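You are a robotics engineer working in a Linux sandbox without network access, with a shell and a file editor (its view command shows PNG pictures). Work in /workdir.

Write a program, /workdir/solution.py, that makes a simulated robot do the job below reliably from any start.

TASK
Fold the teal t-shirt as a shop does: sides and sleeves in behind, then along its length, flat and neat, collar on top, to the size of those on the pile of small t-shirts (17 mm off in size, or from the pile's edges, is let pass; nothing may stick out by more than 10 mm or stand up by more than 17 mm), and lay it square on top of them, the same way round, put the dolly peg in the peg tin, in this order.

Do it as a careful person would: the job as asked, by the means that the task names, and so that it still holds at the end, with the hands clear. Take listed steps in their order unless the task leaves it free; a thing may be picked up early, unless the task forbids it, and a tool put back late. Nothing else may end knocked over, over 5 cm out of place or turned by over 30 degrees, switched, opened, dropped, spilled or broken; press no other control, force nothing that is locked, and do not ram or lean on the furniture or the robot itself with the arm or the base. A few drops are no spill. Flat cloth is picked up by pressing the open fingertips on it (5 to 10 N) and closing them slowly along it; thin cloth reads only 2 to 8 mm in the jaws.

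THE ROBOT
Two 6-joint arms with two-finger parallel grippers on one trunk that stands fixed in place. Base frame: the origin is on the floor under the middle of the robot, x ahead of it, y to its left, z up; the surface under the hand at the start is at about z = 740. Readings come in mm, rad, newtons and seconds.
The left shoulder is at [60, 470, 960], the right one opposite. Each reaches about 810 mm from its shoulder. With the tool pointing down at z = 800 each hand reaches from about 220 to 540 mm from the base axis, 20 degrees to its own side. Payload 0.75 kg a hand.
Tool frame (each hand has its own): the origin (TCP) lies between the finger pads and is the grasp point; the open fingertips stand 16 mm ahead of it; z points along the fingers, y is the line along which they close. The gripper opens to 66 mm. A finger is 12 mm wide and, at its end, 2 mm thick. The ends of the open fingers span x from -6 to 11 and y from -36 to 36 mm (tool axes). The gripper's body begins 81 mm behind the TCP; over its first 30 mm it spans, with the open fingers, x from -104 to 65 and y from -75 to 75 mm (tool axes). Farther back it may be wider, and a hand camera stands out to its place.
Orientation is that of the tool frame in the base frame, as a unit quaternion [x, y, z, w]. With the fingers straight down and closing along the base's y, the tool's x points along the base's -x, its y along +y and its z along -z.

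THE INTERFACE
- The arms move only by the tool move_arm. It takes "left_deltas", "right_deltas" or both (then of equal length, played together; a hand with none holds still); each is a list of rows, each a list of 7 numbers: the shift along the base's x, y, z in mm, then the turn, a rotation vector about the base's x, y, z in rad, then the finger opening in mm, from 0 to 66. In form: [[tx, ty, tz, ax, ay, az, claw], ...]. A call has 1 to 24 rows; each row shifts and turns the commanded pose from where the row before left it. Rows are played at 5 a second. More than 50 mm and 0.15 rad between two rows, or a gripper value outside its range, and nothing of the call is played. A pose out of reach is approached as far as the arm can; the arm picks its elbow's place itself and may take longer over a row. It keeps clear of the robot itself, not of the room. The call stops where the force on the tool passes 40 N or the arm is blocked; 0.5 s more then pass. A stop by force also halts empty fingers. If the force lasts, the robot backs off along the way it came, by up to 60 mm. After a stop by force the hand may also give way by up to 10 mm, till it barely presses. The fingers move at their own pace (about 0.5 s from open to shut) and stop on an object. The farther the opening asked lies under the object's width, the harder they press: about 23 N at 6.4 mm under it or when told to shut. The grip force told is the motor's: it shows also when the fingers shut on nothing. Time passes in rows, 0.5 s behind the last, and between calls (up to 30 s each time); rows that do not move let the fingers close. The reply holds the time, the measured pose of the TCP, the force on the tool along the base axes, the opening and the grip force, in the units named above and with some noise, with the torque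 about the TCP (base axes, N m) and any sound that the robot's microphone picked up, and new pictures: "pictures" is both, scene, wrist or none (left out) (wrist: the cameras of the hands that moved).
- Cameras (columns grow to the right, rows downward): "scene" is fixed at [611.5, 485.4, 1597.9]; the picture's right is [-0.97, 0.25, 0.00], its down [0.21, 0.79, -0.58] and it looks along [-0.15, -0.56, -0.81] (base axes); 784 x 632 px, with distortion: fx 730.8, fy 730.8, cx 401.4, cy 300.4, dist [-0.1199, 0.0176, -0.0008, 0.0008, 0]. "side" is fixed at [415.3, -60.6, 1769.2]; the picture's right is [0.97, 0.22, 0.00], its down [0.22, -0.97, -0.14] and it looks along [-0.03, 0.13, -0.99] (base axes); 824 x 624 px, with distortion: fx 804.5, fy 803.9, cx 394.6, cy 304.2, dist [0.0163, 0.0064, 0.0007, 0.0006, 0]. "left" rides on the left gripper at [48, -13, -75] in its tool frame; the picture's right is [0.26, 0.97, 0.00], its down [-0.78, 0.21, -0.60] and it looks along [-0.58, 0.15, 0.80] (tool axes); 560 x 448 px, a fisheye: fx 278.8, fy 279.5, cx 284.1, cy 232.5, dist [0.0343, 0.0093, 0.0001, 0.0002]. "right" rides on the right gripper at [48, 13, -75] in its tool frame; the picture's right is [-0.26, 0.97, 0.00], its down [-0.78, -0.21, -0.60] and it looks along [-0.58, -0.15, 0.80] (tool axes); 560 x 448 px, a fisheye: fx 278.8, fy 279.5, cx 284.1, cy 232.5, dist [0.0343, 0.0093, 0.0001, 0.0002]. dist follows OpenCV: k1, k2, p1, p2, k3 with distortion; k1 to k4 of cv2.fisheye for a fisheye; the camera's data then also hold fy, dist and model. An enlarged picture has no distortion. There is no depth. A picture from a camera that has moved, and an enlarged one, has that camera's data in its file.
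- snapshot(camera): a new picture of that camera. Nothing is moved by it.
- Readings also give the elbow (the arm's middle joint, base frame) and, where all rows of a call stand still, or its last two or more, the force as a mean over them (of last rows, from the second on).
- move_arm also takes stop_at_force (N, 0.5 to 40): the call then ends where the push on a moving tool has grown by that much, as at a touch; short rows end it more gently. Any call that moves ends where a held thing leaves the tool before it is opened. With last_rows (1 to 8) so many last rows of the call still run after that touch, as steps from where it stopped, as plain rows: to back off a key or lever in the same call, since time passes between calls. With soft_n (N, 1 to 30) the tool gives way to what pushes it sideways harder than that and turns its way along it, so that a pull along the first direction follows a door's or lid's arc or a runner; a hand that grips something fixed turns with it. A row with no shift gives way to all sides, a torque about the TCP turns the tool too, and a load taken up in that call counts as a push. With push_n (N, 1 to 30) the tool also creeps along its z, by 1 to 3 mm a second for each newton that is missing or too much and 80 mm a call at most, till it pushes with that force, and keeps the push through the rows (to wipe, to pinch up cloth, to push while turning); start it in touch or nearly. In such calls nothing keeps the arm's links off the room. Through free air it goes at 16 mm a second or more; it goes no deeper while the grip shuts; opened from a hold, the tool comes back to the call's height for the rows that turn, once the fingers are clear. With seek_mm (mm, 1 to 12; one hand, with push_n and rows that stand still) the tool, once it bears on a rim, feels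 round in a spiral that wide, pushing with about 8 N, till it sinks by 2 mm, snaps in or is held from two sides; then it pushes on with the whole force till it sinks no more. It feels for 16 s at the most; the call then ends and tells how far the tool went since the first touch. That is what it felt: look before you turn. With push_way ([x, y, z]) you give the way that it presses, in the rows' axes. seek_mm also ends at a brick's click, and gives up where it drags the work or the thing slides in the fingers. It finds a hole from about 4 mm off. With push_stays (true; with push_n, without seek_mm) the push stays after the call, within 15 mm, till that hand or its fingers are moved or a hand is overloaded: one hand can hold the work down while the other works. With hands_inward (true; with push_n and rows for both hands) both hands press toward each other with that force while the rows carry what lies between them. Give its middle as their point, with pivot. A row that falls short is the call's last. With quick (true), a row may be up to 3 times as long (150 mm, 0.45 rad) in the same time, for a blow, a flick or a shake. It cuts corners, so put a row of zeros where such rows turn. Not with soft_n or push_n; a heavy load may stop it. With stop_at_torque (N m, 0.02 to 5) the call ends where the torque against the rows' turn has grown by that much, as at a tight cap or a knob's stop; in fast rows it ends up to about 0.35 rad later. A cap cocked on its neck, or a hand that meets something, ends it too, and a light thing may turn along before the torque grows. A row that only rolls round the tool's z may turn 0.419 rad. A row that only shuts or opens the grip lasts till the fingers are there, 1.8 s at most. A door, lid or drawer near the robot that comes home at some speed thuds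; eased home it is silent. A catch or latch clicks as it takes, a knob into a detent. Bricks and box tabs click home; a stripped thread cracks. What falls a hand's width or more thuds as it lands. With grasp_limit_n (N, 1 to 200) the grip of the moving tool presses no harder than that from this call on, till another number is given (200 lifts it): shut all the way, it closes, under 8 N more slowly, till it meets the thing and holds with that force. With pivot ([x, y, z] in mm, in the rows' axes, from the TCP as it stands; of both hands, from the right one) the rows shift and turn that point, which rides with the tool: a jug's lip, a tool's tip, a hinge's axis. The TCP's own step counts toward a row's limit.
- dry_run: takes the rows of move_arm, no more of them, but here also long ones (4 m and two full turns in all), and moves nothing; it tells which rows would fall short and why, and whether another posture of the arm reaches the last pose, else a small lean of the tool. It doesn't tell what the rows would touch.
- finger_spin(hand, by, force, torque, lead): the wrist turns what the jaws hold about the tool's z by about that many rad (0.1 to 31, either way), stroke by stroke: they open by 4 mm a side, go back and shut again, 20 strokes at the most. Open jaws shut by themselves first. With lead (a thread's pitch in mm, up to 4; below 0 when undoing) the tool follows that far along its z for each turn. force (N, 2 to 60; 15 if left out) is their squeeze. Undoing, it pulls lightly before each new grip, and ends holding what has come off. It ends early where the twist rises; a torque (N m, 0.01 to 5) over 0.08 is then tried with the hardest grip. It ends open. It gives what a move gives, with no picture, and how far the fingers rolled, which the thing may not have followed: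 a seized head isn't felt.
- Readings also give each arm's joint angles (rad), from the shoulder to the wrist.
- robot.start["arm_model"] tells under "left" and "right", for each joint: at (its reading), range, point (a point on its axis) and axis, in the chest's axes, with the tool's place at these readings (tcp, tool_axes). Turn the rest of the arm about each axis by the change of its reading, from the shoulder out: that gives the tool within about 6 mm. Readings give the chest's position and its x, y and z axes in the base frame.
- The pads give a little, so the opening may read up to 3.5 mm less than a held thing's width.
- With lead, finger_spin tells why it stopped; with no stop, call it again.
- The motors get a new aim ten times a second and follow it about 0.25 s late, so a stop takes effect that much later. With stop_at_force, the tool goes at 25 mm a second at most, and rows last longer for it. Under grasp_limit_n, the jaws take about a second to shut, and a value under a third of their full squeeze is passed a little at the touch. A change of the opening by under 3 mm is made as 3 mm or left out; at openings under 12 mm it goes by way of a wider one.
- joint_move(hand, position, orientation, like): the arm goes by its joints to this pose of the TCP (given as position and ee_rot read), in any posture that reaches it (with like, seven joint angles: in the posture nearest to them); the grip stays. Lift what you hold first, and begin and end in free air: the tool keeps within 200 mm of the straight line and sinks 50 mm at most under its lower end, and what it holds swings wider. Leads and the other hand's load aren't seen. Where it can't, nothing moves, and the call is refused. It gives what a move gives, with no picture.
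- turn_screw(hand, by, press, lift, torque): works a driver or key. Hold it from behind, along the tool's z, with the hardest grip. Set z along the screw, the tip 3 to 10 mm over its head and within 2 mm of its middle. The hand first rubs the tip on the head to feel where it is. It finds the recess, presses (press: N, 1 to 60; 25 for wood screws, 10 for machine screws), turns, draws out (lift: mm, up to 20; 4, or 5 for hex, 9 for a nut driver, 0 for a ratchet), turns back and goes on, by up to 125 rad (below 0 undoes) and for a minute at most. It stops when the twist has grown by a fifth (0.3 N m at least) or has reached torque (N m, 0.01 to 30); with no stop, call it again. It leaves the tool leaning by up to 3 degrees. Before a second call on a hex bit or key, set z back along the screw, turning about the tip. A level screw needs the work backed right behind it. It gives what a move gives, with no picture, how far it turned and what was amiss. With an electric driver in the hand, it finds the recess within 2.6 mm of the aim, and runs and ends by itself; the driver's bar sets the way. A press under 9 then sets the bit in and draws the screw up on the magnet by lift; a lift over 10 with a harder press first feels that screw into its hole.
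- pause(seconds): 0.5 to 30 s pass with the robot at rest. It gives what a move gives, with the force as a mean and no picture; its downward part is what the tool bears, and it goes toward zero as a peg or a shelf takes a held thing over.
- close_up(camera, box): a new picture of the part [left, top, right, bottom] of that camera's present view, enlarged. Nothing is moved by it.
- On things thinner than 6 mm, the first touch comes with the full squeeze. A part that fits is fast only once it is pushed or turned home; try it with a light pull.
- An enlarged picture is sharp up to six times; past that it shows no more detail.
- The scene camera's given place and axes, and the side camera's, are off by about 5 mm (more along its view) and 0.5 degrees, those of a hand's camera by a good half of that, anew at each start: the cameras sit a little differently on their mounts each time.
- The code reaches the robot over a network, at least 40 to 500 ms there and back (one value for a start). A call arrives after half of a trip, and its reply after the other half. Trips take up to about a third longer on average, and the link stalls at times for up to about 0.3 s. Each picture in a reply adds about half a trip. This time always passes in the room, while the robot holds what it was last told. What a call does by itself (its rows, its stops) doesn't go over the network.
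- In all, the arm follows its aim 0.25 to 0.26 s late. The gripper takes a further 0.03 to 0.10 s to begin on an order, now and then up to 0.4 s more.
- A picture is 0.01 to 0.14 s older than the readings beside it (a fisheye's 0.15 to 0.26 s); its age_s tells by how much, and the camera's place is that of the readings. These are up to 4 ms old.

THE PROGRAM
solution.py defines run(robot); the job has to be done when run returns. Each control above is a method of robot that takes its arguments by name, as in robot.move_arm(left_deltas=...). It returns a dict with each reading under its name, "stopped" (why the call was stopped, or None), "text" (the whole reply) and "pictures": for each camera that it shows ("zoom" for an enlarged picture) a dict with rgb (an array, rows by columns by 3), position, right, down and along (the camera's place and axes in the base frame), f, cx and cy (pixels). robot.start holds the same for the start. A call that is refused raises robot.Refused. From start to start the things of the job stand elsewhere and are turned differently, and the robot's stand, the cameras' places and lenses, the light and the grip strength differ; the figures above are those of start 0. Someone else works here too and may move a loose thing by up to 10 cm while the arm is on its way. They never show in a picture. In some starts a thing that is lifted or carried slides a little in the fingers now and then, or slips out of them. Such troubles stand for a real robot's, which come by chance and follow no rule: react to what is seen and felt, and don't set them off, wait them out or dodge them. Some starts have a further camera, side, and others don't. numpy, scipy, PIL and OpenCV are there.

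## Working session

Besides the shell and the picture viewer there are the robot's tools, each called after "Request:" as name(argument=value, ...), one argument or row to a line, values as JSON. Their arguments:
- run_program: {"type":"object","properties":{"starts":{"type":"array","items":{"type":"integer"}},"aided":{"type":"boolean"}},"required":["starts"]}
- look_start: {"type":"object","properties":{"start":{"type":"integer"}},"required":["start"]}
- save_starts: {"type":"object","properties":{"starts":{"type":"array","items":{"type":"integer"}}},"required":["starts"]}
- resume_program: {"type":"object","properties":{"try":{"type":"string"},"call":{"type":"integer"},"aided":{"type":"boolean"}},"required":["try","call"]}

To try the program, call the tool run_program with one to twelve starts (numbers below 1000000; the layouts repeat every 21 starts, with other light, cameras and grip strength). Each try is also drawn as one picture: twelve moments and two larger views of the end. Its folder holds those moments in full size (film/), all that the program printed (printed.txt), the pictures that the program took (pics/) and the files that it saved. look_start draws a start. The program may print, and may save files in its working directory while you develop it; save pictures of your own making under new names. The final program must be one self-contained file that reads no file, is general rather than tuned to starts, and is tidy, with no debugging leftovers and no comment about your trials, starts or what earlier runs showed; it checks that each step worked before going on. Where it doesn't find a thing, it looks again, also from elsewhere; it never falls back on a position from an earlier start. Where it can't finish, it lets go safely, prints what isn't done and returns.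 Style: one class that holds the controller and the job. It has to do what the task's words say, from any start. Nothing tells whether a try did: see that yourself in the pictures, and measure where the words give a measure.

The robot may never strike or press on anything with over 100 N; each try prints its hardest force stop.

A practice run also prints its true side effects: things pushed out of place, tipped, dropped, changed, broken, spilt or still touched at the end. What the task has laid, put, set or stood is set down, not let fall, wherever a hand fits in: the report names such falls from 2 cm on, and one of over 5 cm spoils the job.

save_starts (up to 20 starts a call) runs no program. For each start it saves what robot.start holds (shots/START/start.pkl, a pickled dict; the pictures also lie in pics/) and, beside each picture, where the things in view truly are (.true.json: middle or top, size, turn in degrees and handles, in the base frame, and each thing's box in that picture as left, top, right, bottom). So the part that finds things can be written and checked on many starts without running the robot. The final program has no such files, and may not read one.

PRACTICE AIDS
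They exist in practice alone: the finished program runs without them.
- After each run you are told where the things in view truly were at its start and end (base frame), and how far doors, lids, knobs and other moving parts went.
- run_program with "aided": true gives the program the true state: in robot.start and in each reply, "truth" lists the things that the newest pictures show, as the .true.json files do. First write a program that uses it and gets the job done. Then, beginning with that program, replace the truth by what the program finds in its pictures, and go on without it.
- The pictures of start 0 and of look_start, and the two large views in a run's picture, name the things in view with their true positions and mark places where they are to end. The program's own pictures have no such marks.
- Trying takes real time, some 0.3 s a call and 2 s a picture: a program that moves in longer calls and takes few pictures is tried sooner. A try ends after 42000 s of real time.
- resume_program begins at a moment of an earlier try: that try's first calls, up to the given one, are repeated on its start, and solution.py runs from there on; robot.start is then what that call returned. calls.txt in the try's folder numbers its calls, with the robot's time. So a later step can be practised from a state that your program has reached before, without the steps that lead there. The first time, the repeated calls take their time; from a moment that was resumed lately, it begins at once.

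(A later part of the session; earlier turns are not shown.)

```bash
cd /workdir; cat src/b_vision.py src/c_control.py
```

```text
def project(view, points):
    """Pixels of points in a view; far outside the picture where the camera cannot see them."""
    p = (points - view.position) @ view.axes
    r = np.hypot(p[..., 0], p[..., 1]) + 1e-9
    k = view.dist
    if view.fisheye:
        t = np.arctan2(r, p[..., 2])
        flat = p[..., :2] * (t * (1 + t * t * (k[0] + t * t * (k[1] + t * t * (k[2] + t * t * k[3])))) / r)[..., None]
        hidden = t > 2.0
    else:
        flat = p[..., :2] / np.maximum(p[..., 2:], 1e-3)
        x, y = flat[..., 0], flat[..., 1]
        s = np.minimum(x * x + y * y, 2.0)
        flat = flat * (1 + s * (k[0] + s * (k[1] + s * k[4])))[..., None] + np.stack(
            [2 * k[2] * x * y + k[3] * (s + 2 * x * x), k[2] * (s + 2 * y * y) + 2 * k[3] * x * y], -1)
        hidden = s > 1.5
    return np.where(hidden[..., None], -1e4, flat * view.focal + view.centre)


def ground(view, pixels, z):
    """Where the rays through some pixels meet the height z."""
    m = (np.asarray(pixels, float).reshape(-1, 1, 2) - view.centre) / view.focal
    undo = cv2.fisheye.undistortPoints if view.fisheye else cv2.undistortPoints
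    rays = np.c_[undo(m, np.eye(3), view.dist)[:, 0], np.ones(len(m))] @ view.axes.T
    return (view.position + rays * ((z - view.position[2]) / np.minimum(rays[:, 2], -1e-3))[:, None])[:, :2]


def from_above(view, image, z, grid=GRID):
    """An image of a view, drawn on the grid at the height z."""
    uv = project(view, np.dstack([grid, np.full(grid.shape[:2], z)])).astype(np.float32)
    return cv2.remap(image.astype(np.float32), uv[..., 0], uv[..., 1], cv2.INTER_LINEAR)


def cells(points):
    """Grid (column, row) of table points."""
    return ((np.asarray(points)[..., :2] - GRID[0, 0]) / CELL)[..., ::-1]


def sample(image, points):
    at = np.moveaxis(cells(points)[..., ::-1], -1, 0)
    return ndimage.map_coordinates(np.asarray(image, np.float32), at, order=1, mode="nearest")


def draw(polygon):
    mask = np.zeros(GRID.shape[:2], np.uint8)
    return cv2.fillPoly(mask, [np.int32(cells(polygon) * 16)], 1, shift=4) > 0


def depth_in(mask):
    """Distance to the mask's border, positive inside."""
    inside, outside = (cv2.distanceTransform(np.uint8(m), cv2.DIST_L2, 5) for m in (mask, ~mask))
    return CELL * np.where(mask, inside - 0.5, 0.5 - outside)


def largest(mask):
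    count, labels, stats, _ = cv2.connectedComponentsWithStats(np.uint8(mask), connectivity=4)
    return labels == 1 + stats[1:, cv2.CC_STAT_AREA].argmax() if count > 1 else mask


def outline(mask):
    """The border of a mask as table points, counterclockwise, one for each cell's length."""
    line = max(cv2.findContours(np.uint8(mask), cv2.RETR_EXTERNAL, cv2.CHAIN_APPROX_NONE)[0], key=len)[:, 0]
    line = ndimage.gaussian_filter1d(line[:, ::-1] * CELL + GRID[0, 0], 1.0, axis=0, mode="wrap")
    line = line if cv2.contourArea(np.float32(line), True) > 0 else line[::-1]
    run = np.r_[0, np.cumsum(norm(np.diff(line, axis=0)))]
    return np.stack([np.interp(np.arange(0, run[-1], CELL), run, c) for c in line.T], -1)


def border(polygon):
    ends = zip(polygon, np.roll(polygon, -1, axis=0))
    return np.vstack([np.linspace(a, b, int(norm(b - a) / 6), endpoint=False) for a, b in ends])


def settle(depth, points, at):
    """The place near at where the points lie best on a mask's border, given the depth in that mask."""
    return least_squares(lambda at: sample(depth, place(points, at)), at, loss="soft_l1", f_scale=2,
                         x_scale=(1, 1, 0.01), max_nfev=60).x


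def colour_masks(rgb, white):
    """Which pixels show what, by their colour against the table's."""
    light = cv2.GaussianBlur(rgb, (0, 0), 0.7).astype(np.float32) / np.float32(white)
    hue, sat, val = cv2.split(cv2.cvtColor(light, cv2.COLOR_RGB2HSV))
    level = np.percentile(val, 97)
    return Bag(
        teal=(hue > 150) & (hue < 215) & (sat > 0.27) & (val > 0.04 * level),
        tin=((hue < 14) | (hue > 340)) & (sat > 0.42) & (val > 0.1 * level),
        pile=(hue > 14) & (hue < 34) & (sat > 0.45) & (val > 0.25 * level),
        peg=(hue > 22) & (hue < 52) & (sat > 0.2) & (val > 0.3 * level),
        duck=(hue > 38) & (hue < 75) & (sat > 0.35) & (val > 0.25 * level),
        table=(sat < 0.16) & (val > 0.62 * level),
        dark=(sat < 0.45) & (val < 0.3 * level), val=val / level)


def mirrored(half):
    """A whole outline from its left half."""
    half = np.array(half, float)
    return np.vstack([half, half[::-1] * vec(1, -1)])


def rounded_box(length, width, radius, heights):
    ring = [vec(length / 2 - radius, width / 2 - radius) * np.sign(way(a)) + radius * way(a)
            for a in np.arange(0.01, 6.28, np.pi / 8)]
    return np.array([[*p, TABLE + z] for z in heights for p in ring])


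# The solid things: points on their skin (long side along x), and the height of their middle.
PILE_TOP, PILE_SIZE = TABLE + 62, vec(226, 186)
FOLDED = mirrored([(97, 0), (101, 32), (108, 50), (89, 89), (-10, 89), (-98, 83), (-106, 72), (-109, 0)])
NECKLINE = vec(100, 0) - vec(57, 55) * way(np.linspace(-1.1, 1.1, 15))
THINGS = {
    "tin": Bag(skin=np.vstack([rounded_box(149, 99, 19, (6, 49)), rounded_box(140, 90, 15, (1,))]), z=TABLE + 25),
    "peg": Bag(skin=np.vstack([rounded_box(107, 15, 6, (7,)), rounded_box(100, 8, 3, (1, 14))]), z=TABLE + 7),
    "pile": Bag(skin=np.array([[*p, z] for p in FOLDED for z in (PILE_TOP - 11, PILE_TOP - 4)]), z=PILE_TOP - 8)}
SPOKES = np.array([way(a) for a in np.arange(6) * np.pi / 6])


def extent(pixels):
    """Middle and half width of a blob along each spoke."""
    along = pixels @ SPOKES.T
    return np.array([along.max(0) + along.min(0), along.max(0) - along.min(0)]) / 2


def sightings(view, name):
    """The blobs of a view that could be the thing, each with its rough place and whether it is wholly seen."""
    thing, found = THINGS[name], []
    count, labels, stats, _ = cv2.connectedComponentsWithStats(np.uint8(getattr(view.masks, name)))
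    for label in 1 + np.flatnonzero(stats[1:, cv2.CC_STAT_AREA] > 40):
        blob = np.uint8(labels == label)
        ring = cv2.dilate(blob, np.ones((7, 7))) > blob
        hull = cv2.convexHull(cv2.findNonZero(blob))[:, 0].astype(float)
        spots = ground(view, hull, thing.z)
        if spots[:, 0].min() < 120 or abs(spots).max() > 960 or blob.sum() < 0.45 * cv2.contourArea(np.float32(hull)):
            continue
        centre = vec(*cv2.minAreaRect(np.float32(spots))[0])
        seen = extent(hull) + [[0], [0.5]]
        turns = np.arange(0, 2 * np.pi if name == "pile" else np.pi, 0.05)
        misfit = [abs(extent(project(view, place(thing.skin, vec(*centre, a))))[1] - seen[1]).mean() for a in turns]
        whole = view.free[ring].all() and view.masks.dark[ring].mean() < 0.3
        if min(misfit) < 1 + (0.13 if whole or name == "peg" else 0.3) * seen[1].mean():
            found.append(Bag(view=view, seen=seen, whole=whole, at=vec(*centre, turns[np.argmin(misfit)])))
    return found


def sighting_error(sighting, name, at):
    model = extent(project(sighting.view, place(THINGS[name].skin, at)))
    return ((model - sighting.seen) * [[0.6], [0.25]]).ravel()


def agreeing(found, within):
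    """The biggest group of sightings that tell the same place."""
    groups = [[b for b in found if norm(a.at[:2] - b.at[:2]) < within] for a in found]
    return max(groups, key=lambda g: len({id(s.view) for s in g}), default=[])


def sharpness(view):
    """How well a view shows each cell of the table: better from near and from straight above."""
    ray = np.dstack([GRID, np.full(GRID.shape[:2], TABLE)]) - view.position
    return ray[..., 2] ** 2 / (ray * ray).sum(-1) ** 2


def table_room(views, used):
    """Each cell's distance from the table's near edges: long straight steps in brightness around the used cells."""
    inside = GRID[used].mean(0)
    slope, total = 0, 1e-12
    for view in views:
        m = view.masks
        plain = view.free & (cv2.dilate(np.uint8(m.teal | m.tin | m.duck), np.ones((5, 5))) == 0)
        weight = cv2.erode(np.uint8(from_above(view, plain, TABLE) > 0.99), np.ones((9, 9))) * sharpness(view)
        shade = cv2.GaussianBlur(np.log(from_above(view, m.val, TABLE) + 0.15), (0, 0), 1.5)
        slope = slope + np.dstack(np.gradient(shade)) * weight[..., None]
        total = total + weight
    slope = slope / total[..., None]
    steep = (norm(slope) > 0.006) & (GRID[..., 0] > 200)
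    points, slope = GRID[steep] - inside, slope[steep]

    def edge(angle):
        square = -slope @ way(angle) > 0.9 * norm(slope)
        reach = np.int32(np.clip(points[square] @ way(angle) / CELL, 0, 599))
        length = CELL * np.bincount(reach, np.minimum(norm(slope[square]) / 0.015, 1), 600)
        length[:int(((GRID[used] - inside) @ way(angle)).max() / CELL) - 10] = 0
        strong = np.flatnonzero(length > max(260, 0.5 * length.max()))
        return length.max(), (strong[0] + length[strong[0]:strong[0] + 8].argmax()) * CELL if len(strong) else 2000

    skew = max(np.radians(np.arange(-60, 60, 0.7)), key=lambda a: edge(a + np.pi)[0] + edge(a + np.pi / 2)[0])
    rooms = [edge(skew + a)[1] - (GRID - inside) @ way(skew + a) for a in np.arange(1, 4) * np.pi / 2]
    return np.minimum(np.min(rooms, axis=0), GRID[..., 0] - 200)


def cloth_map(views, z=TABLE + 4):
    """The shirt from above: the cells that every view which sees them shows as cloth."""
    cloth, seen = np.ones(GRID.shape[:2], np.float32), np.zeros(GRID.shape[:2], bool)
    duck = np.zeros(GRID.shape[:2], np.float32)
    for view in views:
        m = view.masks
        teal = m.teal & view.free
        whole = ndimage.binary_fill_holes(teal)
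        count, labels = cv2.connectedComponents(np.uint8(m.duck & view.free))
        for label in np.unique(labels[cv2.dilate(np.uint8(teal), np.ones((5, 5))) > 0])[1:]:
            blob = np.uint8(labels == label)
            if teal[cv2.dilate(blob, np.ones((7, 7))) > cv2.dilate(blob, np.ones((3, 3)))].mean() > 0.4:
                whole |= cv2.dilate(blob, np.ones((3, 3))) > 0
        whole = ndimage.binary_fill_holes(whole)
        sees = from_above(view, view.free & (whole | ~m.dark), z) > 0.99
        cloth = np.where(sees, np.minimum(cloth, from_above(view, cv2.GaussianBlur(np.float32(whole), (0, 0), 0.6), z)), cloth)
        duck = np.maximum(duck, from_above(view, m.duck & whole, z))
        seen |= sees
    mask = largest(cv2.morphologyEx(np.uint8(seen & (cloth > 0.5)), cv2.MORPH_OPEN, np.ones((3, 3))) > 0)
    area = mask.sum() * CELL ** 2
    if area < 6000:
        return None
    mask = ndimage.binary_fill_holes(mask)
    rim = cv2.dilate(np.uint8(mask), np.ones((5, 5))) > mask
    return Bag(mask=mask, area=area, centre=GRID[mask].mean(0), outline=outline(mask), depth=depth_in(mask),
               duck=GRID[mask & (duck > 0.5)], hidden=1 - seen[rim].mean(), views=views)


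# Poses of the right hand (the left one mirrors them): out of the way, and three that overlook the table.
REST = (300, -470, 1080, 0, 0, 0)
ACROSS = (460, -215, 1160, 0.8, 0.43, 2.0)
OVER = (378, -185, 1140, 0.5, 0.1, -1.45)
WIDE = (400, -556, 1210, 0.5, 0.25, 1.7)
# Close looks at the solid things: distance, and heading off the arm's own.
CLOSE_LOOKS = {"tin": ((230, 0.0),), "peg": ((200, 0.9), (110, 0.0)), "pile": ((340, 0.8), (340, 0.0))}
# Where they can be gripped (place in their own frame, the jaws' lie, a penalty), and what the jaws then read.
GRASPS = {"peg": [(0, 0, 2, 0, 0)],
          "tin": [(x, y, 28, 0, abs(x) / 150) for x in (-35, 0, 35) for y in (-49, 49)]
          + [(x, 0, 28, np.pi / 2, 0.4) for x in (-74, 74)]}
GRIPPED = {"peg": (8, 19), "tin": (0.6, 7)}
# Where the peg fits into the tin: how far beside its middle, and how much turned.
BERTHS = [(0, 0), (0, -0.3), (0, 0.3), (0, -0.6), (0, 0.6), (-18, 0), (18, 0)]
# The height from which the shirt hangs free, and the one at which it is let go.
HANG, LOW = 440.0, 8.0
# A fold: how far outside the wanted edge its crease is aimed, at the sleeve, at the hem's corner, and across the shirt.
SLEEVE_CREASE, CORNER_CREASE, CROSS_CREASE = 12.0, 4.0, 14.0
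# How far ahead the folded shirt is taken up; the jaws reach so far over its edge, so far from its collar end.
PICK_DISTANCE, SCOOP, SCOOP_FROM_COLLAR = 490.0, 36.0, 104.0
# The fingertips' way up from that edge (y, height, tilt), and their way over the pile (x, y, height, tilt, twist):
# they sweep the hanging shirt across it, which tucks the free sleeve under, and then lay it back over that sleeve.
LIFT = [(40, 22, 0.45), (54, 50, 0.1), (81, 85, 0), (116, 135, 0), (96, 270, 0)]
APPROACH = (0, 170, 214, -0.2, 0)
SWEEP = [(-9, -60, 204, -0.2, 0.11), (-15, -122, 172, -0.2, 0.11)]
LAY_BACK = [(-5, -104, 130, -0.4, 0.11), (6, -45, 99, -0.9, 0.04), (3, 20, 58, -1.2, -0.04), (0, 59, 15, -1.25, -0.06),
            (0, 49, 13, -1.25, -0.06)]
# Where the shirt on the pile is patted flat.
PATS = [(x, side * y) for x, side in ((66, 1), (-2, -1), (-72, 1)) for y in (70, 35, 0, -35, -70)]
# How often the shirt is laid on the pile at most.
LAY_ATTEMPTS = 3
# Under this area the shirt is a heap; over so many cells of its print, it lies face up.
HEAP_AREA, DUCK_CELLS = 55000, 30
# What must be clear for the folding, about the middle of the hem.
WORK_AREA = mirrored([(-70, 0), (-70, 250), (320, 270), (440, 150), (460, 0)])


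class Unfinished(Exception):
    """A step of the job could not be done."""


class ShirtFolder:
    """The controller and the job."""

    def __init__(self, robot):
        self.robot, self.reply = robot, robot.start
        # What the calibration finds. A hand: six joint offsets, then the turn and shift of its camera.
        self.errors = {"left": np.zeros(12), "right": np.zeros(12), "scene": np.zeros(6), "side": np.zeros(6)}
        self.white, self.things, self.homes, self.arms = {}, {}, {}, {}
        self.room, self.cloth, self.bench = None, None, vec(300, 0, 0)
        self.last_held = np.zeros((2, 2))
        for hand in HANDS:
            self.arms[hand] = Bag(grip=66, floor=TABLE + 4)
            self.take_stock(hand, [self.own(hand, REST)])

    # ---- Readings

    def measured(self, hand):
        return vec(*self.reply[hand + "_position"]), Rotation.from_quat(self.reply[hand + "_ee_rot"]).as_matrix()

    def joints(self, hand):
        return arm_joints(hand, *self.measured(hand))

    def gap(self, hand):
        return self.reply[hand + "_finger_gap"]

    def tip(self, hand):
        """Where the fingertips truly are."""
        tcp, axes = arm_chain(hand, self.joints(hand) + self.errors[hand][:6])[:2]
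        return tcp + FINGERTIP * axes[:, 2]

    def actual(self, hand, like):
        """The pose that the hand is in, with the roll and the slant of the pose like."""
        axes = self.measured(hand)[1] @ turn(1, like[6]) @ turn(2, -like[5])
        tip = self.tip(hand)
        heading = like[3] + wrap(bearing(axes[:, 1]) - np.pi / 2 - like[3])
        return make_pose(tip, heading, np.arctan2(axes[:2, 2] @ way(heading), -axes[2, 2]), *like[5:])

    # ---- Motion

    @staticmethod
    def between(hand, start, goal, share):
        """A pose on the way; leaning further, or drawn in, where it would be out of reach."""
        pose = start + (goal - start) * share
        for extra in np.copysign(np.arange(0, 0.6, 0.04), np.cos(pose[3] - outward(hand, pose))):
            leaning = pose + make_pose((0, 0, 0), tilt=extra)
            if share == 1 or reachable(hand, leaning, 0.3):
                return leaning
        tcp, axes = tool_frame(pose)
        stretch = tcp - WRIST * axes[:, 2] - SHOULDER[hand]
        return pose - make_pose(unit(stretch) * max(norm(stretch) - 597, 0))

    def aim(self, hand, pose):
        """The command that brings the hand to a pose, allowing for sag and friction."""
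        arm = self.arms[hand]
        q = arm_joints(hand, *tool_frame(pose)) - self.errors[hand][:6]
        arm.going = np.clip(arm.going + (q - arm.q) / 0.004, -1, 1)
        arm.q = q
        lead = q + joint_lag(hand, q, arm.going)
        lead[2] = max(lead[2], 0.16)
        return arm_chain(hand, lead)[:2]

    def move(self, plan, step=45.0, **options):
        """Play a plan: for each hand that moves, equally many stops, each a pose or (pose, opening).

        A pose of None stays where the hand is. Returns whether the whole plan was played.
        """
        stops = {hand: [s if isinstance(s, tuple) else (s, None) for s in plan[hand]] for hand in plan}
        rows = {hand: [] for hand in plan}
        for leg in zip(*stops.values()):
            start = {hand: self.arms[hand].pose for hand in plan}
            goal = {hand: start[hand] if pose is None else pose for hand, (pose, _) in zip(plan, leg)}
            grips = {hand: (self.arms[hand].grip, self.arms[hand].grip if grip is None else grip)
                     for hand, (_, grip) in zip(plan, leg)}
            count = max(max(norm((goal[h] - start[h])[:3]) / step, norm((goal[h] - start[h])[3:]) / 0.13) for h in plan)
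            for share in np.linspace(0, 1, max(2, int(np.ceil(count)) + 1))[1:]:
                poses = {hand: self.between(hand, start[hand], goal[hand], share) for hand in plan}
                shifts = {}
                for hand, pose in poses.items():
                    arm = self.arms[hand]
                    tcp, axes = self.aim(hand, pose)
                    shifts[hand] = np.r_[tcp - arm.command[0], Rotation.from_matrix(axes @ arm.command[1].T).as_rotvec()]
                    arm.command, arm.pose, arm.grip = (tcp, axes), pose, grips[hand][1]
                most = 2.95 if options.get("quick") else 1
                parts = max(1, *(int(np.ceil(max(norm(s[:3]) / 49.5, norm(s[3:]) / 0.149) / most)) for s in shifts.values()))
                for hand, shift in shifts.items():
                    rows[hand] += [Bag(row=[*map(float, shift / parts), float(self.arms[hand].grip)], pose=poses[hand])] * parts
        total = len(rows[next(iter(plan))])
        size = int(np.ceil(total / np.ceil(total / 24)))
        for first in range(0, total, size):
            batch = {hand + "_deltas": [r.row for r in rows[hand][first:first + size]] for hand in plan}
            self.reply = self.robot.move_arm(**batch, **options)
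            if self.reply["stopped"] or "out of reach" in self.reply["text"]:
                for hand in plan:
                    self.take_stock(hand, [r.pose for r in rows[hand][first:first + size]])
                return False
        return True

    def take_stock(self, hand, poses):
        """Guess the command from the readings, as after a move along these poses that was cut short."""
        arm = self.arms[hand]
        arm.pose = self.actual(hand, min(poses, key=lambda p: norm(p[:3] - self.tip(hand))))
        arm.q, arm.going, arm.doubt = self.joints(hand), np.zeros(6), 5.0
        arm.command = arm_chain(hand, arm.q + joint_lag(hand, arm.q, arm.going))[:2]

    def learn(self, hand):
        """In free air, how far the hand is off tells where its command truly is."""
        arm = self.arms[hand]
        share = arm.doubt / (arm.doubt + 1)
        (tcp, axes), (meant, meant_axes) = self.measured(hand), arm_chain(hand, arm.q)[:2]
        twist = Rotation.from_matrix(axes @ meant_axes.T) ** share
        arm.command = arm.command[0] + share * (tcp - meant), twist.as_matrix() @ arm.command[1]
        arm.doubt = share + 0.02

    # ---- Cameras

    def view(self, name, picture=None):
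        """A picture with its camera's data and its colour masks."""
        if picture is None:
            picture = self.robot.snapshot(camera=name)["pictures"][name]
        u, _, v = np.linalg.svd(np.column_stack([picture["right"], picture["down"], picture["along"]]))
        view = Bag(name=name, rgb=picture["rgb"], given=(vec(*picture["position"]), u @ v),
                   focal=vec(picture["f"], picture.get("fy", picture["f"])), centre=vec(picture["cx"], picture["cy"]),
                   fisheye=picture.get("model") == "fisheye", dist=vec(*picture.get("dist", [0] * 5)))
        free = np.zeros(view.rgb.shape[:2], np.uint8)
        free[2:-2, 2:-2] = 1
        if name in HANDS:
            tcp, axes = self.measured(name)
            view.q = self.joints(name)
            view.position, view.axes = view.given
            view.given = (view.position - tcp) @ axes, axes.T @ view.axes
            free &= cv2.circle(np.zeros_like(free), np.int32(view.centre).tolist(), 310, 1, -1)
            for side in (1, -1):
                finger = (FINGER + vec(0, self.gap(name) / 2, 0)) * vec(1, side, 1)
                edges = np.linspace(finger[:, None], finger[None], 6).reshape(-1, 3)
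                cv2.fillConvexPoly(free, cv2.convexHull(np.int32(project(view, tcp + edges @ axes.T))), 0)
            free = cv2.erode(free, np.ones((7, 7)))
        self.orient(view, self.errors)
        for hand in set(HANDS) - {name}:
            middles, radii = arm_balls(hand, *self.measured(hand))
            for pixel, size in zip(project(view, middles), 1.35 * radii / norm(middles - view.position)):
                cv2.circle(free, np.int32(pixel).tolist(), int(size * view.focal[0]), 0, -1)
        view.free = free > 0
        if name not in self.white:
            self.white[name] = self.table_colour(view)
        view.masks = colour_masks(view.rgb, self.white[name])
        return view

    @staticmethod
    def table_colour(view):
        rgb = view.rgb[view.free].astype(float)
        high, low = rgb.max(1), rgb.min(1)
        pale = (high > 0.7 * np.percentile(high, 95)) & (high - low < 0.3 * high)
        return np.median(rgb[pale], axis=0)

    @staticmethod
    def orient(view, errors):
        """Set a view's true place and axes from the calibration."""
        error, (position, axes) = errors[view.name], view.given
        position, axes = position + error[-3:], axes @ cv2.Rodrigues(error[-6:-3].copy())[0]
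        if view.name in HANDS:
            tcp, tool = arm_chain(view.name, view.q + error[:6])[:2]
            position, axes = tcp + tool @ position, tool @ axes
        view.position, view.axes = position, axes

    def calibrate(self, views):
        """Find the errors of arms and cameras, and the solid things' places, from how all views agree."""
        found = {name: agreeing([s for view in views for s in sightings(view, name)], 70) for name in THINGS}
        rough = {name: max(group, key=lambda s: (s.whole, s.seen[1].mean())).at for name, group in found.items() if group}
        found = {name: [s for s in found[name] if s.whole] for name in rough}
        spread = np.r_[np.tile(np.r_[0.02, 0.025, 0.025, 0.045, 0.04, 0.045, [0.005] * 3, [2.0] * 3], 2),
                       np.tile(np.r_[[0.007] * 3, [4.0] * 3], 2)]

        def unpack(x):
            errors = dict(zip(self.errors, np.split(x[:36] * spread, (12, 24, 30))))
            return errors, dict(zip(found, x[36:].reshape(-1, 3) * vec(10, 10, 0.1)))

        def misfit(x):
            errors, places = unpack(x)
            for view in views:
                self.orient(view, errors)
            misses = [sighting_error(s, name, places[name]) for name in found for s in found[name]]
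            return np.concatenate([x[:36], 0.05 * (x - start)[36:], *misses])

        start = np.concatenate([np.zeros(36), *(at / vec(10, 10, 0.1) for at in rough.values())])
        fit = least_squares(misfit, start, loss="soft_l1", max_nfev=40, diff_step=1e-4)
        fit = least_squares(misfit, fit.x, loss="cauchy", f_scale=1.5, max_nfev=20, diff_step=1e-4)
        misfit(fit.x)
        self.errors, self.things = unpack(fit.x)
```

```bash
cd /workdir; cat src/e_cloth.py
```

```text
    # ---- Handling cloth

    def look_at_shirt(self, height=4.0):
        """Map the shirt's outline at a height over the table, from more places where some of it is hidden."""
        views = []
        for pose in (ACROSS, OVER, WIDE):
            views += self.look_from({hand: self.own(hand, pose) for hand in HANDS})
            if pose is ACROSS:
                views += [self.view(name) for name in self.robot.start["pictures"] if name not in HANDS]
            cloth = cloth_map(views, TABLE + height)
            if cloth and (cloth.hidden < 0.015 or pose is WIDE):
                self.cloth = cloth
                return cloth
        raise Unfinished("the teal t-shirt is not in sight")

    def bite(self, point, out, **how):
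        """Where and how to pinch: a point of the outline and the bearing out of the cloth there."""
        return Bag(**{**dict(point=point, out=way(out), closing=out, depth=14, opening=36, thickness=10, base=0), **how})

    def edge_bite(self, at, toward, within=(-np.inf, np.inf), **how):
        """A bite at the outline's farthest point toward an angle of a frame, within a stretch of the frame's x."""
        local = unplace(self.cloth.outline, at)
        reach = np.where((local[:, 0] > within[0]) & (local[:, 0] < within[1]), local @ way(toward), -np.inf)
        near = norm(local - local[reach.argmax()]) < 25
        return self.bite(self.cloth.outline[near & (reach > reach.max() - 2)].mean(0), at[2] + toward, **how)

    def pinch_poses(self, bites):
        """The poses for bites, or None if one is out of reach or too near the pile."""
        likes, tips = {}, {}
        for hand, bite in bites.items():
            if not bite.base and (abs(unplace(bite.point, self.things["pile"])) < PILE_SIZE / 2 + 15).all():
                return None
            home = outward(hand, bite.point)
            likes[hand] = home + wrap(bite.closing + np.pi / 2 - home, np.pi), 0.1
            tips[hand] = vec(*(bite.point - bite.depth * bite.out), self.arms[hand].floor + bite.base)
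        poses = poses_at(tips, likes)
        for pose in (poses or {}).values():
            pose[:2] += 3 * way(pose[3])
        return poses

    def edge_shift(self, view, bite):
        """How far the cloth's edge about a bite lies from the map's in a close view."""
        patch, z = bite.point + GRID[:56, :56] - GRID[28, 28], TABLE + 0.6 * bite.thickness
        seen = from_above(view, view.free & (view.masks.teal | ~view.masks.dark), z, patch) > 0.99
        seen &= norm(patch - bite.point) < 50
        cloth = from_above(view, view.masks.teal, z, patch)[seen]
        shifts = [vec(*shift) for shift in product(np.arange(-16, 17, 2), repeat=2)]
        return min(shifts, key=lambda s: abs(sample(self.cloth.mask, patch[seen] - s) - cloth).sum() + 0.25 * s @ s)

    def pinch(self, bites):
        """Press the open fingertips on the cloth and close them. Returns whether every hand holds cloth.

        Each bite then tells where the cloth lay that is now at the jaws (held), and that in the map (mapped).
        """
        poses = self.pinch_poses(bites)
        if poses is None or not self.travel({h: pose + raised(34 + bites[h].thickness) for h, pose in poses.items()}, 36):
            return False
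        shifts = {hand: self.edge_shift(self.view(hand), bite) if bite.depth else vec(0, 0) for hand, bite in bites.items()}
        for hand, pose in poses.items():
            pose[:2] += shifts[hand]
        self.move({h: [(pose + raised(12 + bites[h].thickness), bites[h].opening), pose - raised(4)]
                   for h, pose in poses.items()}, step=15)
        for _ in range(4):
            deeper = {}
            for hand in poses:
                reach = norm(self.tip(hand)[:2] - SHOULDER[hand][:2])
                push = self.reply[hand + "_wrist_force"][2] - 2000 / reach
                if push < 4.0 and self.arms[hand].pose[2] > TABLE + bites[hand].base - 22:
                    deeper[hand] = [self.arms[hand].pose - raised((8.5 - push) * reach ** 2 / 400e3)]
            if not deeper or not self.move(deeper):
                break
        for hand, bite in bites.items():
            bite.held = self.tip(hand)[:2] - 0.28 * bite.opening * bite.out
            bite.mapped = bite.held - shifts[hand]
        self.move({hand: [(None, 0)] for hand in poses})
        for hand, bite in bites.items():
            arm = self.arms[hand]
            arm.pinched = arm.pose[3:5].copy()
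            if bite.thickness <= 10:
                arm.floor = np.clip(self.tip(hand)[2], TABLE - 2, min(TABLE + 8, arm.floor + 3))
        return self.holds(poses)

    def holds(self, hands):
        return all(self.arms[hand].grip == 0 and self.gap(hand) > 0.8 for hand in hands)

    def lead(self, tracks, spin=0.0, step=45.0):
        """Lead held cloth along tracks (x, y, height over the table), turning the hands by spin on the way.

        Points out of reach are drawn in. Returns whether the cloth is still held at the end.
        """
        hands = list(tracks)
        last = np.array([self.arms[hand].pose for hand in hands])
        points = [last[:, :3]]
        for stop in zip(*tracks.values()):
            goal = np.array([point + vec(0, 0, self.arms[hand].floor) for hand, point in zip(hands, stop)])
            points += list(np.linspace(points[-1], goal, int(norm(goal - points[-1]).max() / (2 * step)) + 2)[1:])
        stops = []
        for tips in points[1:]:
            for hand in hands:
                self.arms[hand].pinched[0] += spin / (len(points) - 1)
            likes = {hand: (self.arms[hand].pinched + pose[3:5]) / 2 for hand, pose in zip(hands, last)}
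            for _ in range(40):
                poses = poses_at(dict(zip(hands, tips)), likes)
                if poses:
                    break
                tips = tips + [vec(*way(outward(hand, tip)), 0) * (-4 if tip[0] > 285 else 4) for hand, tip in zip(hands, tips)]
            else:
                return False
            last = np.array([poses[hand] for hand in hands])
            stops.append(last)
        for _ in range(3):
            arrived = self.move(dict(zip(hands, zip(*stops))), step)
            if arrived or not self.holds(hands):
                return arrived and self.holds(hands)
            passed = np.argmin([norm(stop[0, :3] - self.tip(hands[0])) for stop in stops])
            stops = stops[min(passed + 1, len(stops) - 1):]
        return False

    def release(self, strokes, opening=26):
        """Open, and stroke each hand's pinch flat on the way out."""
        plan = {}
        for hand, stroke in strokes.items():
            pose = self.arms[hand].pose
            out = next((option.pose for share in np.linspace(1, 0.2, 5)
                        for option in pose_options(hand, pose[:3] + share * vec(*stroke, 0), *pose[3:5])), pose)
            plan[hand] = [(None, opening), out, out + raised(50)]
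        self.move(plan, step=22)

    def pull_taut(self):
        """Draw the hands apart till the cloth holds them back. Returns half the span at which it is just taut."""
        left, right = (self.arms[hand].pose[:3] - vec(0, 0, self.arms[hand].floor) for hand in HANDS)
        half = norm(left - right) / 2
        slack = min(2 * half - norm(self.tip("left") - self.tip("right")), 4)
        while half < 225:
            half += 12
            if not self.lead({hand: [(left + right) / 2 + SIDE[hand] * half * unit(left - right)] for hand in HANDS}):
                break
            apart = norm(self.tip("left") - self.tip("right"))
            if 2 * half - apart > slack + 10:
                return (apart + slack) / 2
        return half

    def put_down(self):
        """After a slip or a miss, lay down on the bench what the hands still hold, and let go."""
        holding = [hand for hand in HANDS if self.holds([hand])]
        height = max([self.tip(hand)[2] - TABLE for hand in holding], default=0)
        if height > 150:
            for hand in set(HANDS) - set(holding):
                self.move({hand: [self.arms[hand].pose + raised(30), self.own(hand, REST)]})
            half = norm(self.tip("left") - self.tip("right")) / 2 - 10 if len(holding) == 2 else 0
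            self.lead({hand: [place(vec(x, SIDE[hand] * half, z), self.bench) for x, z in ((300, HANG), (40, 60), (40, 14))]
                       for hand in holding})
        elif height > 35:
            self.lead({hand: [vec(*self.tip(hand)[:2], 25)] for hand in holding})
        shut = [hand for hand in HANDS if self.arms[hand].grip == 0]
        if shut:
            self.release({hand: vec(0, 0) for hand in shut})

    # ---- Spreading the shirt

    def lay(self, bites, end, facing, travel):
        """Take the shirt by two points, let it hang, pull it taut, and lay it out toward the origin of the frame end.

        facing is then the bearing from the right hand to the left, and travel how far off the laying begins.
        """
        if not self.pinch(bites):
            return False
        left, right = bites["left"].held, bites["right"].held
        spin, half = wrap(facing - bearing(left - right)), max(norm(left - right) / 2 - 6, 85)
        hanging = place(vec(0.65 * travel, 0), end)

        def abreast(*stops):
            return {hand: [vec(*(place(vec(x, 0), end) + SIDE[hand] * half * way(facing)), z) for x, z in stops] for hand in HANDS}

        lift = {hand: [vec(*((left + right) / 2 * (1 - share) + hanging * share + SIDE[hand] * half * way(facing - spin * (1 - share))),
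                           50 + share * (HANG - 50)) for share in np.linspace(0, 1, 6)] for hand in HANDS}
        if not self.lead(lift, spin):
            return False
        half = self.pull_taut() + 2
        far = next((x for x in np.arange(travel, 0, -8) if poses_at(
            {hand: track[0] + vec(0, 0, TABLE + 4) for hand, track in abreast((x, HANG - 25)).items()},
            {hand: (0, 1.3) for hand in HANDS})), 0)
        if not (self.holds(HANDS) and self.lead(abreast((far - 25, HANG), (far, HANG - 35), (far - 15, 375), (45, 45)))):
            return False
        half -= 4
        if not self.lead(abreast((18, LOW)), step=20):
            return False
        self.last_held = np.array([self.tip(hand)[:2] for hand in HANDS])
        self.release({hand: -25 * way(end[2]) for hand in HANDS})
        return True

    def drag(self, hand, bite, goal):
        """Pull the shirt over the table by one point."""
        if not (self.pinch({hand: bite}) and self.lead({hand: [vec(*bite.held, 22), vec(*goal, 22), vec(*goal, 10)]})):
            return False
        self.release({hand: vec(0, 0)})
        return True

    def corner_bites(self, pair):
        """Bites at two corners for the left and the right hand; across the tips of a heap."""
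        bites = {hand: self.bite(corner.point, bearing(corner.out)) for hand, corner in zip(HANDS, pair)}
        for bite in bites.values():
            if self.cloth.area < HEAP_AREA:
                bite.depth, bite.opening, bite.closing, bite.thickness = 19, 50, bite.closing + np.pi / 2, 20
        return bites

    def lay_by(self, pair, away):
        """Lay the shirt out by two corners, toward the robot or away; or pull one nearer that its hand does not reach."""
        bites = self.corner_bites(pair)
        for hand, other in (HANDS, HANDS[::-1]):
            if not self.pinch_poses({hand: bites[hand]}):
                toward = SHOULDER[hand][:2] - bites[hand].point
                goal = bites[hand].point + unit(toward) * max(norm(toward) - 665, 50)
                return self.drag(other, bites[hand], vec(max(goal[0], self.bench[0] + 50), goal[1]))
        if away:
            return self.lay(bites, self.bench + vec(410, 0, np.pi), np.pi / 2, 390)
        return self.lay(bites, self.bench, np.pi / 2, 440)

    def turn_round(self, pair):
        """Set an edge down at a quarter turn, change hands, and lay the shirt out by it after another quarter turn."""
        facing = 0.0 if pair[0].point[0] > pair[1].point[0] else np.pi
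        if not self.lay(self.corner_bites(pair), self.bench + vec(165, 0, np.pi / 2 - facing), facing, 210):
            return False
        found = corners(self.look_at_shirt())
        return self.lay_by([min(found, key=lambda corner: norm(corner.point - held)) for held in self.last_held[::-1]], False)

    def spread_once(self):
        """One step toward the shirt lying open: lay a heap out by its tips, else by the free edge that is most like the hem."""
        cloth, heap = self.cloth, self.cloth.area < HEAP_AREA

        def rank(edge):
            if heap:
                return -edge.length - 60 * sum(end.sharp for end in edge.ends)
            return edge.doubt + 30 * sum(norm(self.last_held - end.point).min() < 70 for end in edge.ends)

        for edge in sorted(edges(cloth), key=rank):
            bites = self.corner_bites(edge.ends).values()
            if edge.length < 170 or not all(any(self.pinch_poses({hand: bite}) for hand in HANDS) for bite in bites):
                continue
            face_up, askew = len(cloth.duck) > DUCK_CELLS, abs(wrap(edge.frame[2]))
            near = askew < np.pi / 2
            pair = edge.ends if near else edge.ends[::-1]
            if heap or edge.doubt > 2.3:
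                return self.lay_by(pair, heap or near == face_up)
            if abs(askew - np.pi * face_up) < 1.75:
                return self.lay_by(edge.ends[::-1] if face_up else edge.ends, False)
            return self.turn_round(pair) if self.pinch_poses(self.corner_bites(pair)) else self.lay_by(pair, False)
        hand, point = min(product(HANDS, cloth.outline), key=lambda choice: norm(choice[1] - SHOULDER[choice[0]][:2]))
        bite = self.bite(point, bearing(point - cloth.centre), depth=22, opening=54)
        return self.drag(hand, bite, point + place(vec(150, 0), self.bench) - cloth.centre)

    def fetch(self):
        """Lift the shirt from on or beside the pile, and lay it down on the bench."""
        on_pile = depth_in(draw(place(FOLDED, self.things["pile"])))
        top = cloth_map(self.cloth.views, PILE_TOP + 10) or self.cloth
        room, base = np.minimum(top.depth, on_pile), PILE_TOP - TABLE
        if room.max() < 30:
            room, base = np.minimum(self.cloth.depth, -on_pile - 30), 0
        spots = GRID[room > min(room.max() - 3, 34)]
        point = spots[norm(spots - SHOULDER["right"][:2]).argmin()]
        bite = self.bite(point, outward("right", point) + np.pi / 2, depth=0, opening=54, thickness=25, base=base)
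        if self.pinch({"right": bite}):
            self.lead({"right": [vec(*point, HANG), vec(*place(vec(200, 0), self.bench), HANG)]})
        self.put_down()

    def spread(self):
        """Get the shirt to lie flat on the bench, face down, its hem toward the robot. Returns its frame."""
        lays = 0
        for _ in range(14):
            cloth = self.look_at_shirt()
            if cloth.mask[draw(place(FOLDED * 1.25, self.things["pile"]))].any() and cloth.area < HEAP_AREA * 1.5:
                self.fetch()
                continue
            fit = lie(cloth, SHIRT, self.bench)
            placed = norm(fit.at[:2] - self.bench[:2]) < 60 and abs(fit.at[2]) < 0.2
            if placed and len(cloth.duck) <= DUCK_CELLS and fit.overlap > 0.8 and fit.high[0] - fit.low[0] > 400:
                if fit.overlap > 0.905 - 0.012 * lays and sleeve_area(cloth, fit.at) > 4000 - 700 * lays:
                    return fit.at
                lays += 1
                done = self.lay({hand: self.edge_bite(fit.at, SIDE[hand] * 2.36, (-50, 60)) for hand in HANDS}, self.bench, np.pi / 2, 440)
            else:
                done = self.spread_once()
            if not done:
                self.put_down()
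        raise Unfinished("the t-shirt could not be spread out")
```

```bash
cd /workdir; cat src/f_fold.py
```

```text
    # ---- Folding

    def fold_over(self, bites):
        """Fold the cloth over: lead each bite in an arch to where its shift ends, and stroke it flat at its landing height."""
        tracks = {}
        for hand, bite in bites.items():
            rise = 0.4 * norm(bite.shift)
            tracks[hand] = [vec(*(bite.held + bite.shift * (1 - np.cos(a)) / 2), rise * np.sin(a) + bite.landing * min(a / 1.5, 1))
                            for a in np.linspace(0, np.pi - np.arcsin(min(24 / rise, 0.8)), 7)[1:]]
        if not self.lead(tracks, step=30):
            return False
        self.release({hand: 30 * unit(bite.shift) for hand, bite in bites.items()}, 40)
        return True

    def fold_side(self, at, hand, edge, landing):
        """Fold the side and the sleeve at this hand over the back, so that the fold comes to lie on the line edge.

        The other hand takes the hem's corner; where it does not reach, this hand folds one after the other.
        """
        side, other, line = SIDE[hand], HANDS[hand == "left"], self.cloth.outline
        index = norm(line - self.edge_bite(at, side * 1.9, (-50, 60)).point).argmin() - int(side * 10 / CELL)
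        sleeve = self.edge_bite(at, side * 1.7, (280, 292), crease=SLEEVE_CREASE, landing=LOW + landing)
        corner = self.bite(line[index % len(line)], at[2] + side * 1.7, crease=CORNER_CREASE, landing=LOW + 4)
        together = {hand: sleeve, other: corner}
        for bites in [together] if self.pinch_poses(together) else [{hand: corner}, {hand: sleeve}]:
            if not self.pinch(bites):
                return False
            for bite in bites.values():
                x, y = unplace(bite.mapped, at)
                bite.shift = 2 * (edge(x) + side * bite.crease - y) * way(at[2] + np.pi / 2)
            if not self.fold_over(bites):
                return False
        return True

    def right_edge(self, at):
        """The line for the second side's fold: along the first, with the collar midway between them."""
        left = side_edge(self.cloth, at, 1, 30, 380)
        at_collar = (left(380) - HALF_FOLDED + neck(self.cloth, at)) / 2 - HALF_FOLDED
        return np.poly1d(np.polyfit((30, 380), (left(30) - 2 * HALF_FOLDED + 6, at_collar), 1))

    def fold_hem(self, strip):
        """Fold the hem up toward the collar, so that the length is that of the shirts on the pile."""
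        bites = {hand: self.edge_bite(strip.at, SIDE[hand] * 2.36, (-50, 60), depth=17, opening=44, thickness=18, landing=LOW + 16)
                 for hand in HANDS}
        if not self.pinch(bites):
            return False
        held = {hand: unplace(bite.mapped, strip.at) for hand, bite in bites.items()}
        crease, aside = strip.high[0] - FOLDED_LENGTH - CROSS_CREASE, (held["left"] + held["right"])[1] / 2 - 3
        for hand, bite in bites.items():
            bite.shift = place(vec(2 * (crease - held[hand][0]), 3 * SIDE[hand] - aside), vec(0, 0, strip.at[2]))
        return self.fold_over(bites)

    def slide(self, at, goal):
        """Pull the folded shirt over the table to a place, by the corners of its fold."""
        bites = {hand: self.edge_bite(at, SIDE[hand] * 2.36, depth=15, opening=42, thickness=22) for hand in HANDS}
        if not self.pinch(bites):
            return False
        ends = {hand: place(unplace(self.tip(hand)[:2], at), goal) for hand in HANDS}
        if not self.lead({hand: [vec(*self.tip(hand)[:2], 12), vec(*ends[hand], 12)] for hand in HANDS}, goal[2] - at[2], 30):
            return False
        self.release({hand: vec(0, 0) for hand in HANDS})
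        return True

    def checked(self, done, shape, at):
        """After a step, how the shirt lies against the shape that it should have now."""
        if not done:
            self.put_down()
        return lie(self.look_at_shirt(14 if shape is FOLDED else 9), shape, at)

    def fold(self, at):
        """Fold the spread shirt and bring it near. Returns how it lies then, or None if a fold went wrong."""
        for hand, shape, landing in (("left", HALF_DONE, 6), ("right", STRIP, 14)):
            edge = np.poly1d([HALF_FOLDED + 6]) if hand == "left" else self.right_edge(at)
            for _ in range(3):
                fit = self.checked(self.fold_side(at, hand, edge, landing), shape, at)
                if max(fit.low[1] * SIDE[hand], fit.high[1] * SIDE[hand]) < 190:
                    break
            if fit.overlap < 0.75:
                return None
            at = fit.at
        for _ in range(3):
            strip = squared(self.cloth, at, 200, 380)
            fit = self.checked(self.fold_hem(strip), FOLDED, vec(*place(vec(strip.high[0] - 110, 0), strip.at), strip.at[2]))
            if fit.high[0] - fit.low[0] < 370:
                break
        near = vec(PICK_DISTANCE, self.bench[1] - 20, 0)
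        for _ in range(4):
            if fit.overlap < 0.65:
                return None
            if norm(fit.at[:2] - near[:2]) < 35:
                return squared(self.cloth, fit.at, -85, 65)
            done = self.slide(fit.at, near)
            fit = self.checked(done, FOLDED, near if done else fit.at)
        return None

    # ---- Stacking

    def over_pile(self):
        """A view of the pile from straight above, or from as near to that as the arm reaches."""
        pile = self.things["pile"]
        heading = outward("right", pile)
        for back, height in product(range(0, 300, 20), (390, 350, 310)):
            pose = make_pose((*(pile[:2] - back * way(heading)), PILE_TOP + height), heading, np.arctan(back / height) + 0.17, CAMERA_DOWN)
            pose[:3] -= tool_frame(pose)[1] @ RIGHT_CAMERA
            if reachable("right", pose, 0.5):
                return self.look_from({"right": pose})[0]
        raise Unfinished("the pile is out of reach")

    def look_at_pile(self):
        """The pile's place, its x toward the collars: the end with the darker neckline."""
        at = self.locate("pile", "right")
        view, z = self.over_pile(), PILE_TOP - 9
        depth = depth_in(ndimage.binary_fill_holes(largest(from_above(view, view.masks.pile, z) > 0.5)))
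        shade = from_above(view, view.masks.val, z)
        fits = [settle(depth, border(FOLDED), vec(*at[:2], wrap(at[2] + half))) for half in (0, np.pi)]
        self.things["pile"] = max(fits, key=lambda at: np.mean(
            sample(shade, place(NECKLINE - vec(18, 0), at)) - sample(shade, place(NECKLINE, at))))
        return self.things["pile"]

    def scoop(self, edge, slant):
        """Slide the right hand's lower finger under the folded shirt, from its corner along the edge, and grip all layers."""
        arm = self.arms["right"]

        def at(x, y, z, opening=62):
            return opened(edge_pose(edge, (x, y, arm.floor + z), 0.82 + 0.13 * opening / 62, -slant), opening)

        if not self.travel({"right": at(-92, -15, 25)}, 62):
            return False
        self.move({"right": [at(-92, -15, -4)]}, step=12)
        arm.floor = np.clip(arm.floor + self.tip("right")[2] - at(0, 0, 0)[2], TABLE - 2, TABLE + 10)
        if self.move({"right": [at(-92, -15, 3), at(-92, 6, 1.5), at(0, SCOOP - 8, 2)]}, step=14):
            self.move({"right": [(at(0, SCOOP - 8 * gap / 62, 2.5, gap), gap) for gap in (46, 32, 18, 0, 0)]}, step=15)
        return self.holds(["right"])

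    @staticmethod
    def way_onto(goal):
        """The poses that lay the hanging shirt on a place, with the fingers as little aslant as their reach allows."""
        best = None
        for slant in (0, 0.2, 0.35, 0.5):
            wanted = [edge_pose(goal, (x, y, PILE_TOP + z), *angles, slant) for x, y, z, *angles in SWEEP + LAY_BACK]
            poses = [in_reach(pose, 30) for pose in wanted]
            cost = 1.5 * slant + (abs(np.subtract(poses, wanted)) @ make_pose((0.05, 0.05, 0), tilt=1)).max()
            if best is None or cost < best.cost:
                best = Bag(cost=cost, slant=slant, sweep=poses[:len(SWEEP)], back=poses[len(SWEEP):])
            if best.cost < 1.5 * (slant + 0.15):
                break
        return best

    def stack(self, folded, pile):
        """Take the folded shirt by its right side, let it hang, and lay it on the pile, turned front up."""
        edge = vec(*place(vec(folded.high[0] - SCOOP_FROM_COLLAR, -folded.width / 2), folded.at), folded.at[2])
        goal = vec(*place(vec((folded.high[0] - folded.low[0]) / 2 - SCOOP_FROM_COLLAR, 0), pile), pile[2])
        path = self.way_onto(goal)
        if not self.scoop(edge, path.slant):
            return False
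        floor, (x, y, z, *angles) = self.arms["right"].floor, APPROACH
        lift = [in_reach(edge_pose(edge, (0, y, floor + z), tilt, -path.slant * tilt / 0.82, path.slant * (1 - tilt / 0.82)), 3000, 0.6)
                for y, z, tilt in LIFT]
        approach = [in_reach(edge_pose(goal, (x, y, PILE_TOP + z), *angles, path.slant), 200)]
        for poses, step in ((lift, 35), (approach, 48), (path.sweep, 35), (path.back, 25)):
            if not (self.move({"right": poses}, step) and self.holds(["right"])):
                return False
        end = opened(path.back[-1], 28)
        out = [in_reach(end + make_pose(place(shift, vec(0, 0, pile[2]))), 30, 0.3)
               for shift in ((-8, SCOOP + 16, 12), (-8, SCOOP + 22, 90))]
        self.move({"right": [(end, 36), *out]}, step=22)
        return True

    def look_on_pile(self):
        """How the shirt lies on the pile, in the pile's frame; None if it is not face up on it, or the pile has been moved."""
        pile, view = self.things["pile"], self.over_pile()
        cloth = cloth_map([view], PILE_TOP + 14)
        fit = cloth and lie(cloth, FOLDED, pile)
        beside = draw(place(FOLDED * 2, pile)) & ~draw(place(FOLDED * 1.2, pile))
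        moved = (from_above(view, view.masks.pile, PILE_TOP - 9)[beside] > 0.5).sum() * CELL ** 2 > 1500
        if moved or not fit or fit.overlap < 0.6 or len(cloth.duck) < 10 * DUCK_CELLS:
            return None
        local = unplace(cloth.outline, pile)
        return Bag(corners=corner_offsets(cloth, fit.at, pile), overlap=fit.overlap, size=fit.high - fit.low,
                   over=np.r_[-local.min(0), local.max(0)] - np.tile(PILE_SIZE, 2) / 2)

    def touch(self, track, opening, heading):
        """Lead the right hand's open fingertips along a track over the pile's top."""
        tips = place(np.array(track) + vec(0, 0, PILE_TOP), self.things["pile"])
        option = next(pose_options("right", tips[norm(tips - SHOULDER["right"]).argmax()], heading, 0.1), None)
        poses = [make_pose(tip, *option.pose[3:5]) for tip in tips] if option else []
        if poses and self.travel({"right": poses[0]}, opening):
            self.move({"right": poses[1:]}, step=16)

    def tidy(self):
        """Stroke the shirt's corners to those of the pile, and pat it flat. Returns how it lies then."""
        pile = self.things["pile"]
        for _ in range(6):
            lying = self.look_on_pile()
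            if not lying:
                return None
            stroke = smoothing_stroke(lying.corners)
            if not stroke:
                break
            start, end = stroke
            self.touch([(*start, 53), (*start, 3), (*end, 3), (*end, 60)], 24, outward("right", pile))
        self.touch([(*point, z) for point in PATS for z in (50, 7, 50)], 36, pile[2] - np.pi / 2)
        return self.look_on_pile()

    def made_neat(self):
        """Tidy the shirt on the pile, twice if need be. Returns whether its shape, size and edges are then the pile's."""
        for _ in range(2):
            lying = self.tidy()
            if not lying:
                return False
            if lying.overlap > 0.87 and -16 < lying.over.min() and lying.over.max() < 10 and abs(lying.size - PILE_SIZE).max() < 15:
                return True
        return False

    # ---- The job

    def choose_bench(self):
        """The place for the hem: best within reach of both hands, with the shirt on the table and clear of the pile."""
        places = np.array(list(product(np.arange(268.0, 600, 4), np.arange(-200, 201, 4), [0])))
        room = np.minimum(self.room - 10, -depth_in(draw(place(FOLDED, self.things["pile"]))) - 35)
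        lack = np.maximum(-sample(room, place_all(border(SHIRT), places)).min(1), 0)
        reach = np.max([norm(places[:, :2] + vec(300, 0) - SHOULDER[hand][:2]) for hand in HANDS], axis=0)
        self.bench = places[(reach + 10 * lack).argmin()]

    def fold_and_stack(self):
        """Fold the shirt and lay it on the pile; begin anew where it slips or comes out untidy."""
        self.choose_bench()
        for name in ("tin", "peg"):
            self.clear_away(name)
        laid = 0
        for _ in range(7):
            folded = self.fold(self.spread())
            if folded is None:
                continue
            if not self.stack(folded, self.look_at_pile()):
                self.put_down()
                continue
            if self.made_neat():
                return
            laid += 1
            if laid == LAY_ATTEMPTS:
                raise Unfinished("the t-shirt is on the pile, but not as neatly as asked")
        raise Unfinished("the t-shirt is not folded and on the pile")

    def stand_clear(self):
        """Lay down what the hands still hold, and take them out of the way."""
        self.put_down()
        self.travel({hand: self.own(hand, REST) for hand in HANDS}, 66)

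    def attempt(self, step):
        """Do a step, or say why it is not done. Returns whether it is done."""
        try:
            step()
        except (Unfinished, self.robot.Refused) as trouble:
            print(f"Not done ({step.__name__.replace('_', ' ')}): {trouble}")
            with suppress(self.robot.Refused):
                for hand in HANDS:
                    self.take_stock(hand, [self.arms[hand].pose])
                self.stand_clear()
            return False
        return True

    def run(self):
        if self.attempt(self.survey):
            for step in (self.fold_and_stack, self.put_tin_back, self.put_peg_in_tin, self.stand_clear):
                self.attempt(step)


def run(robot):
    ShirtFolder(robot).run()
```

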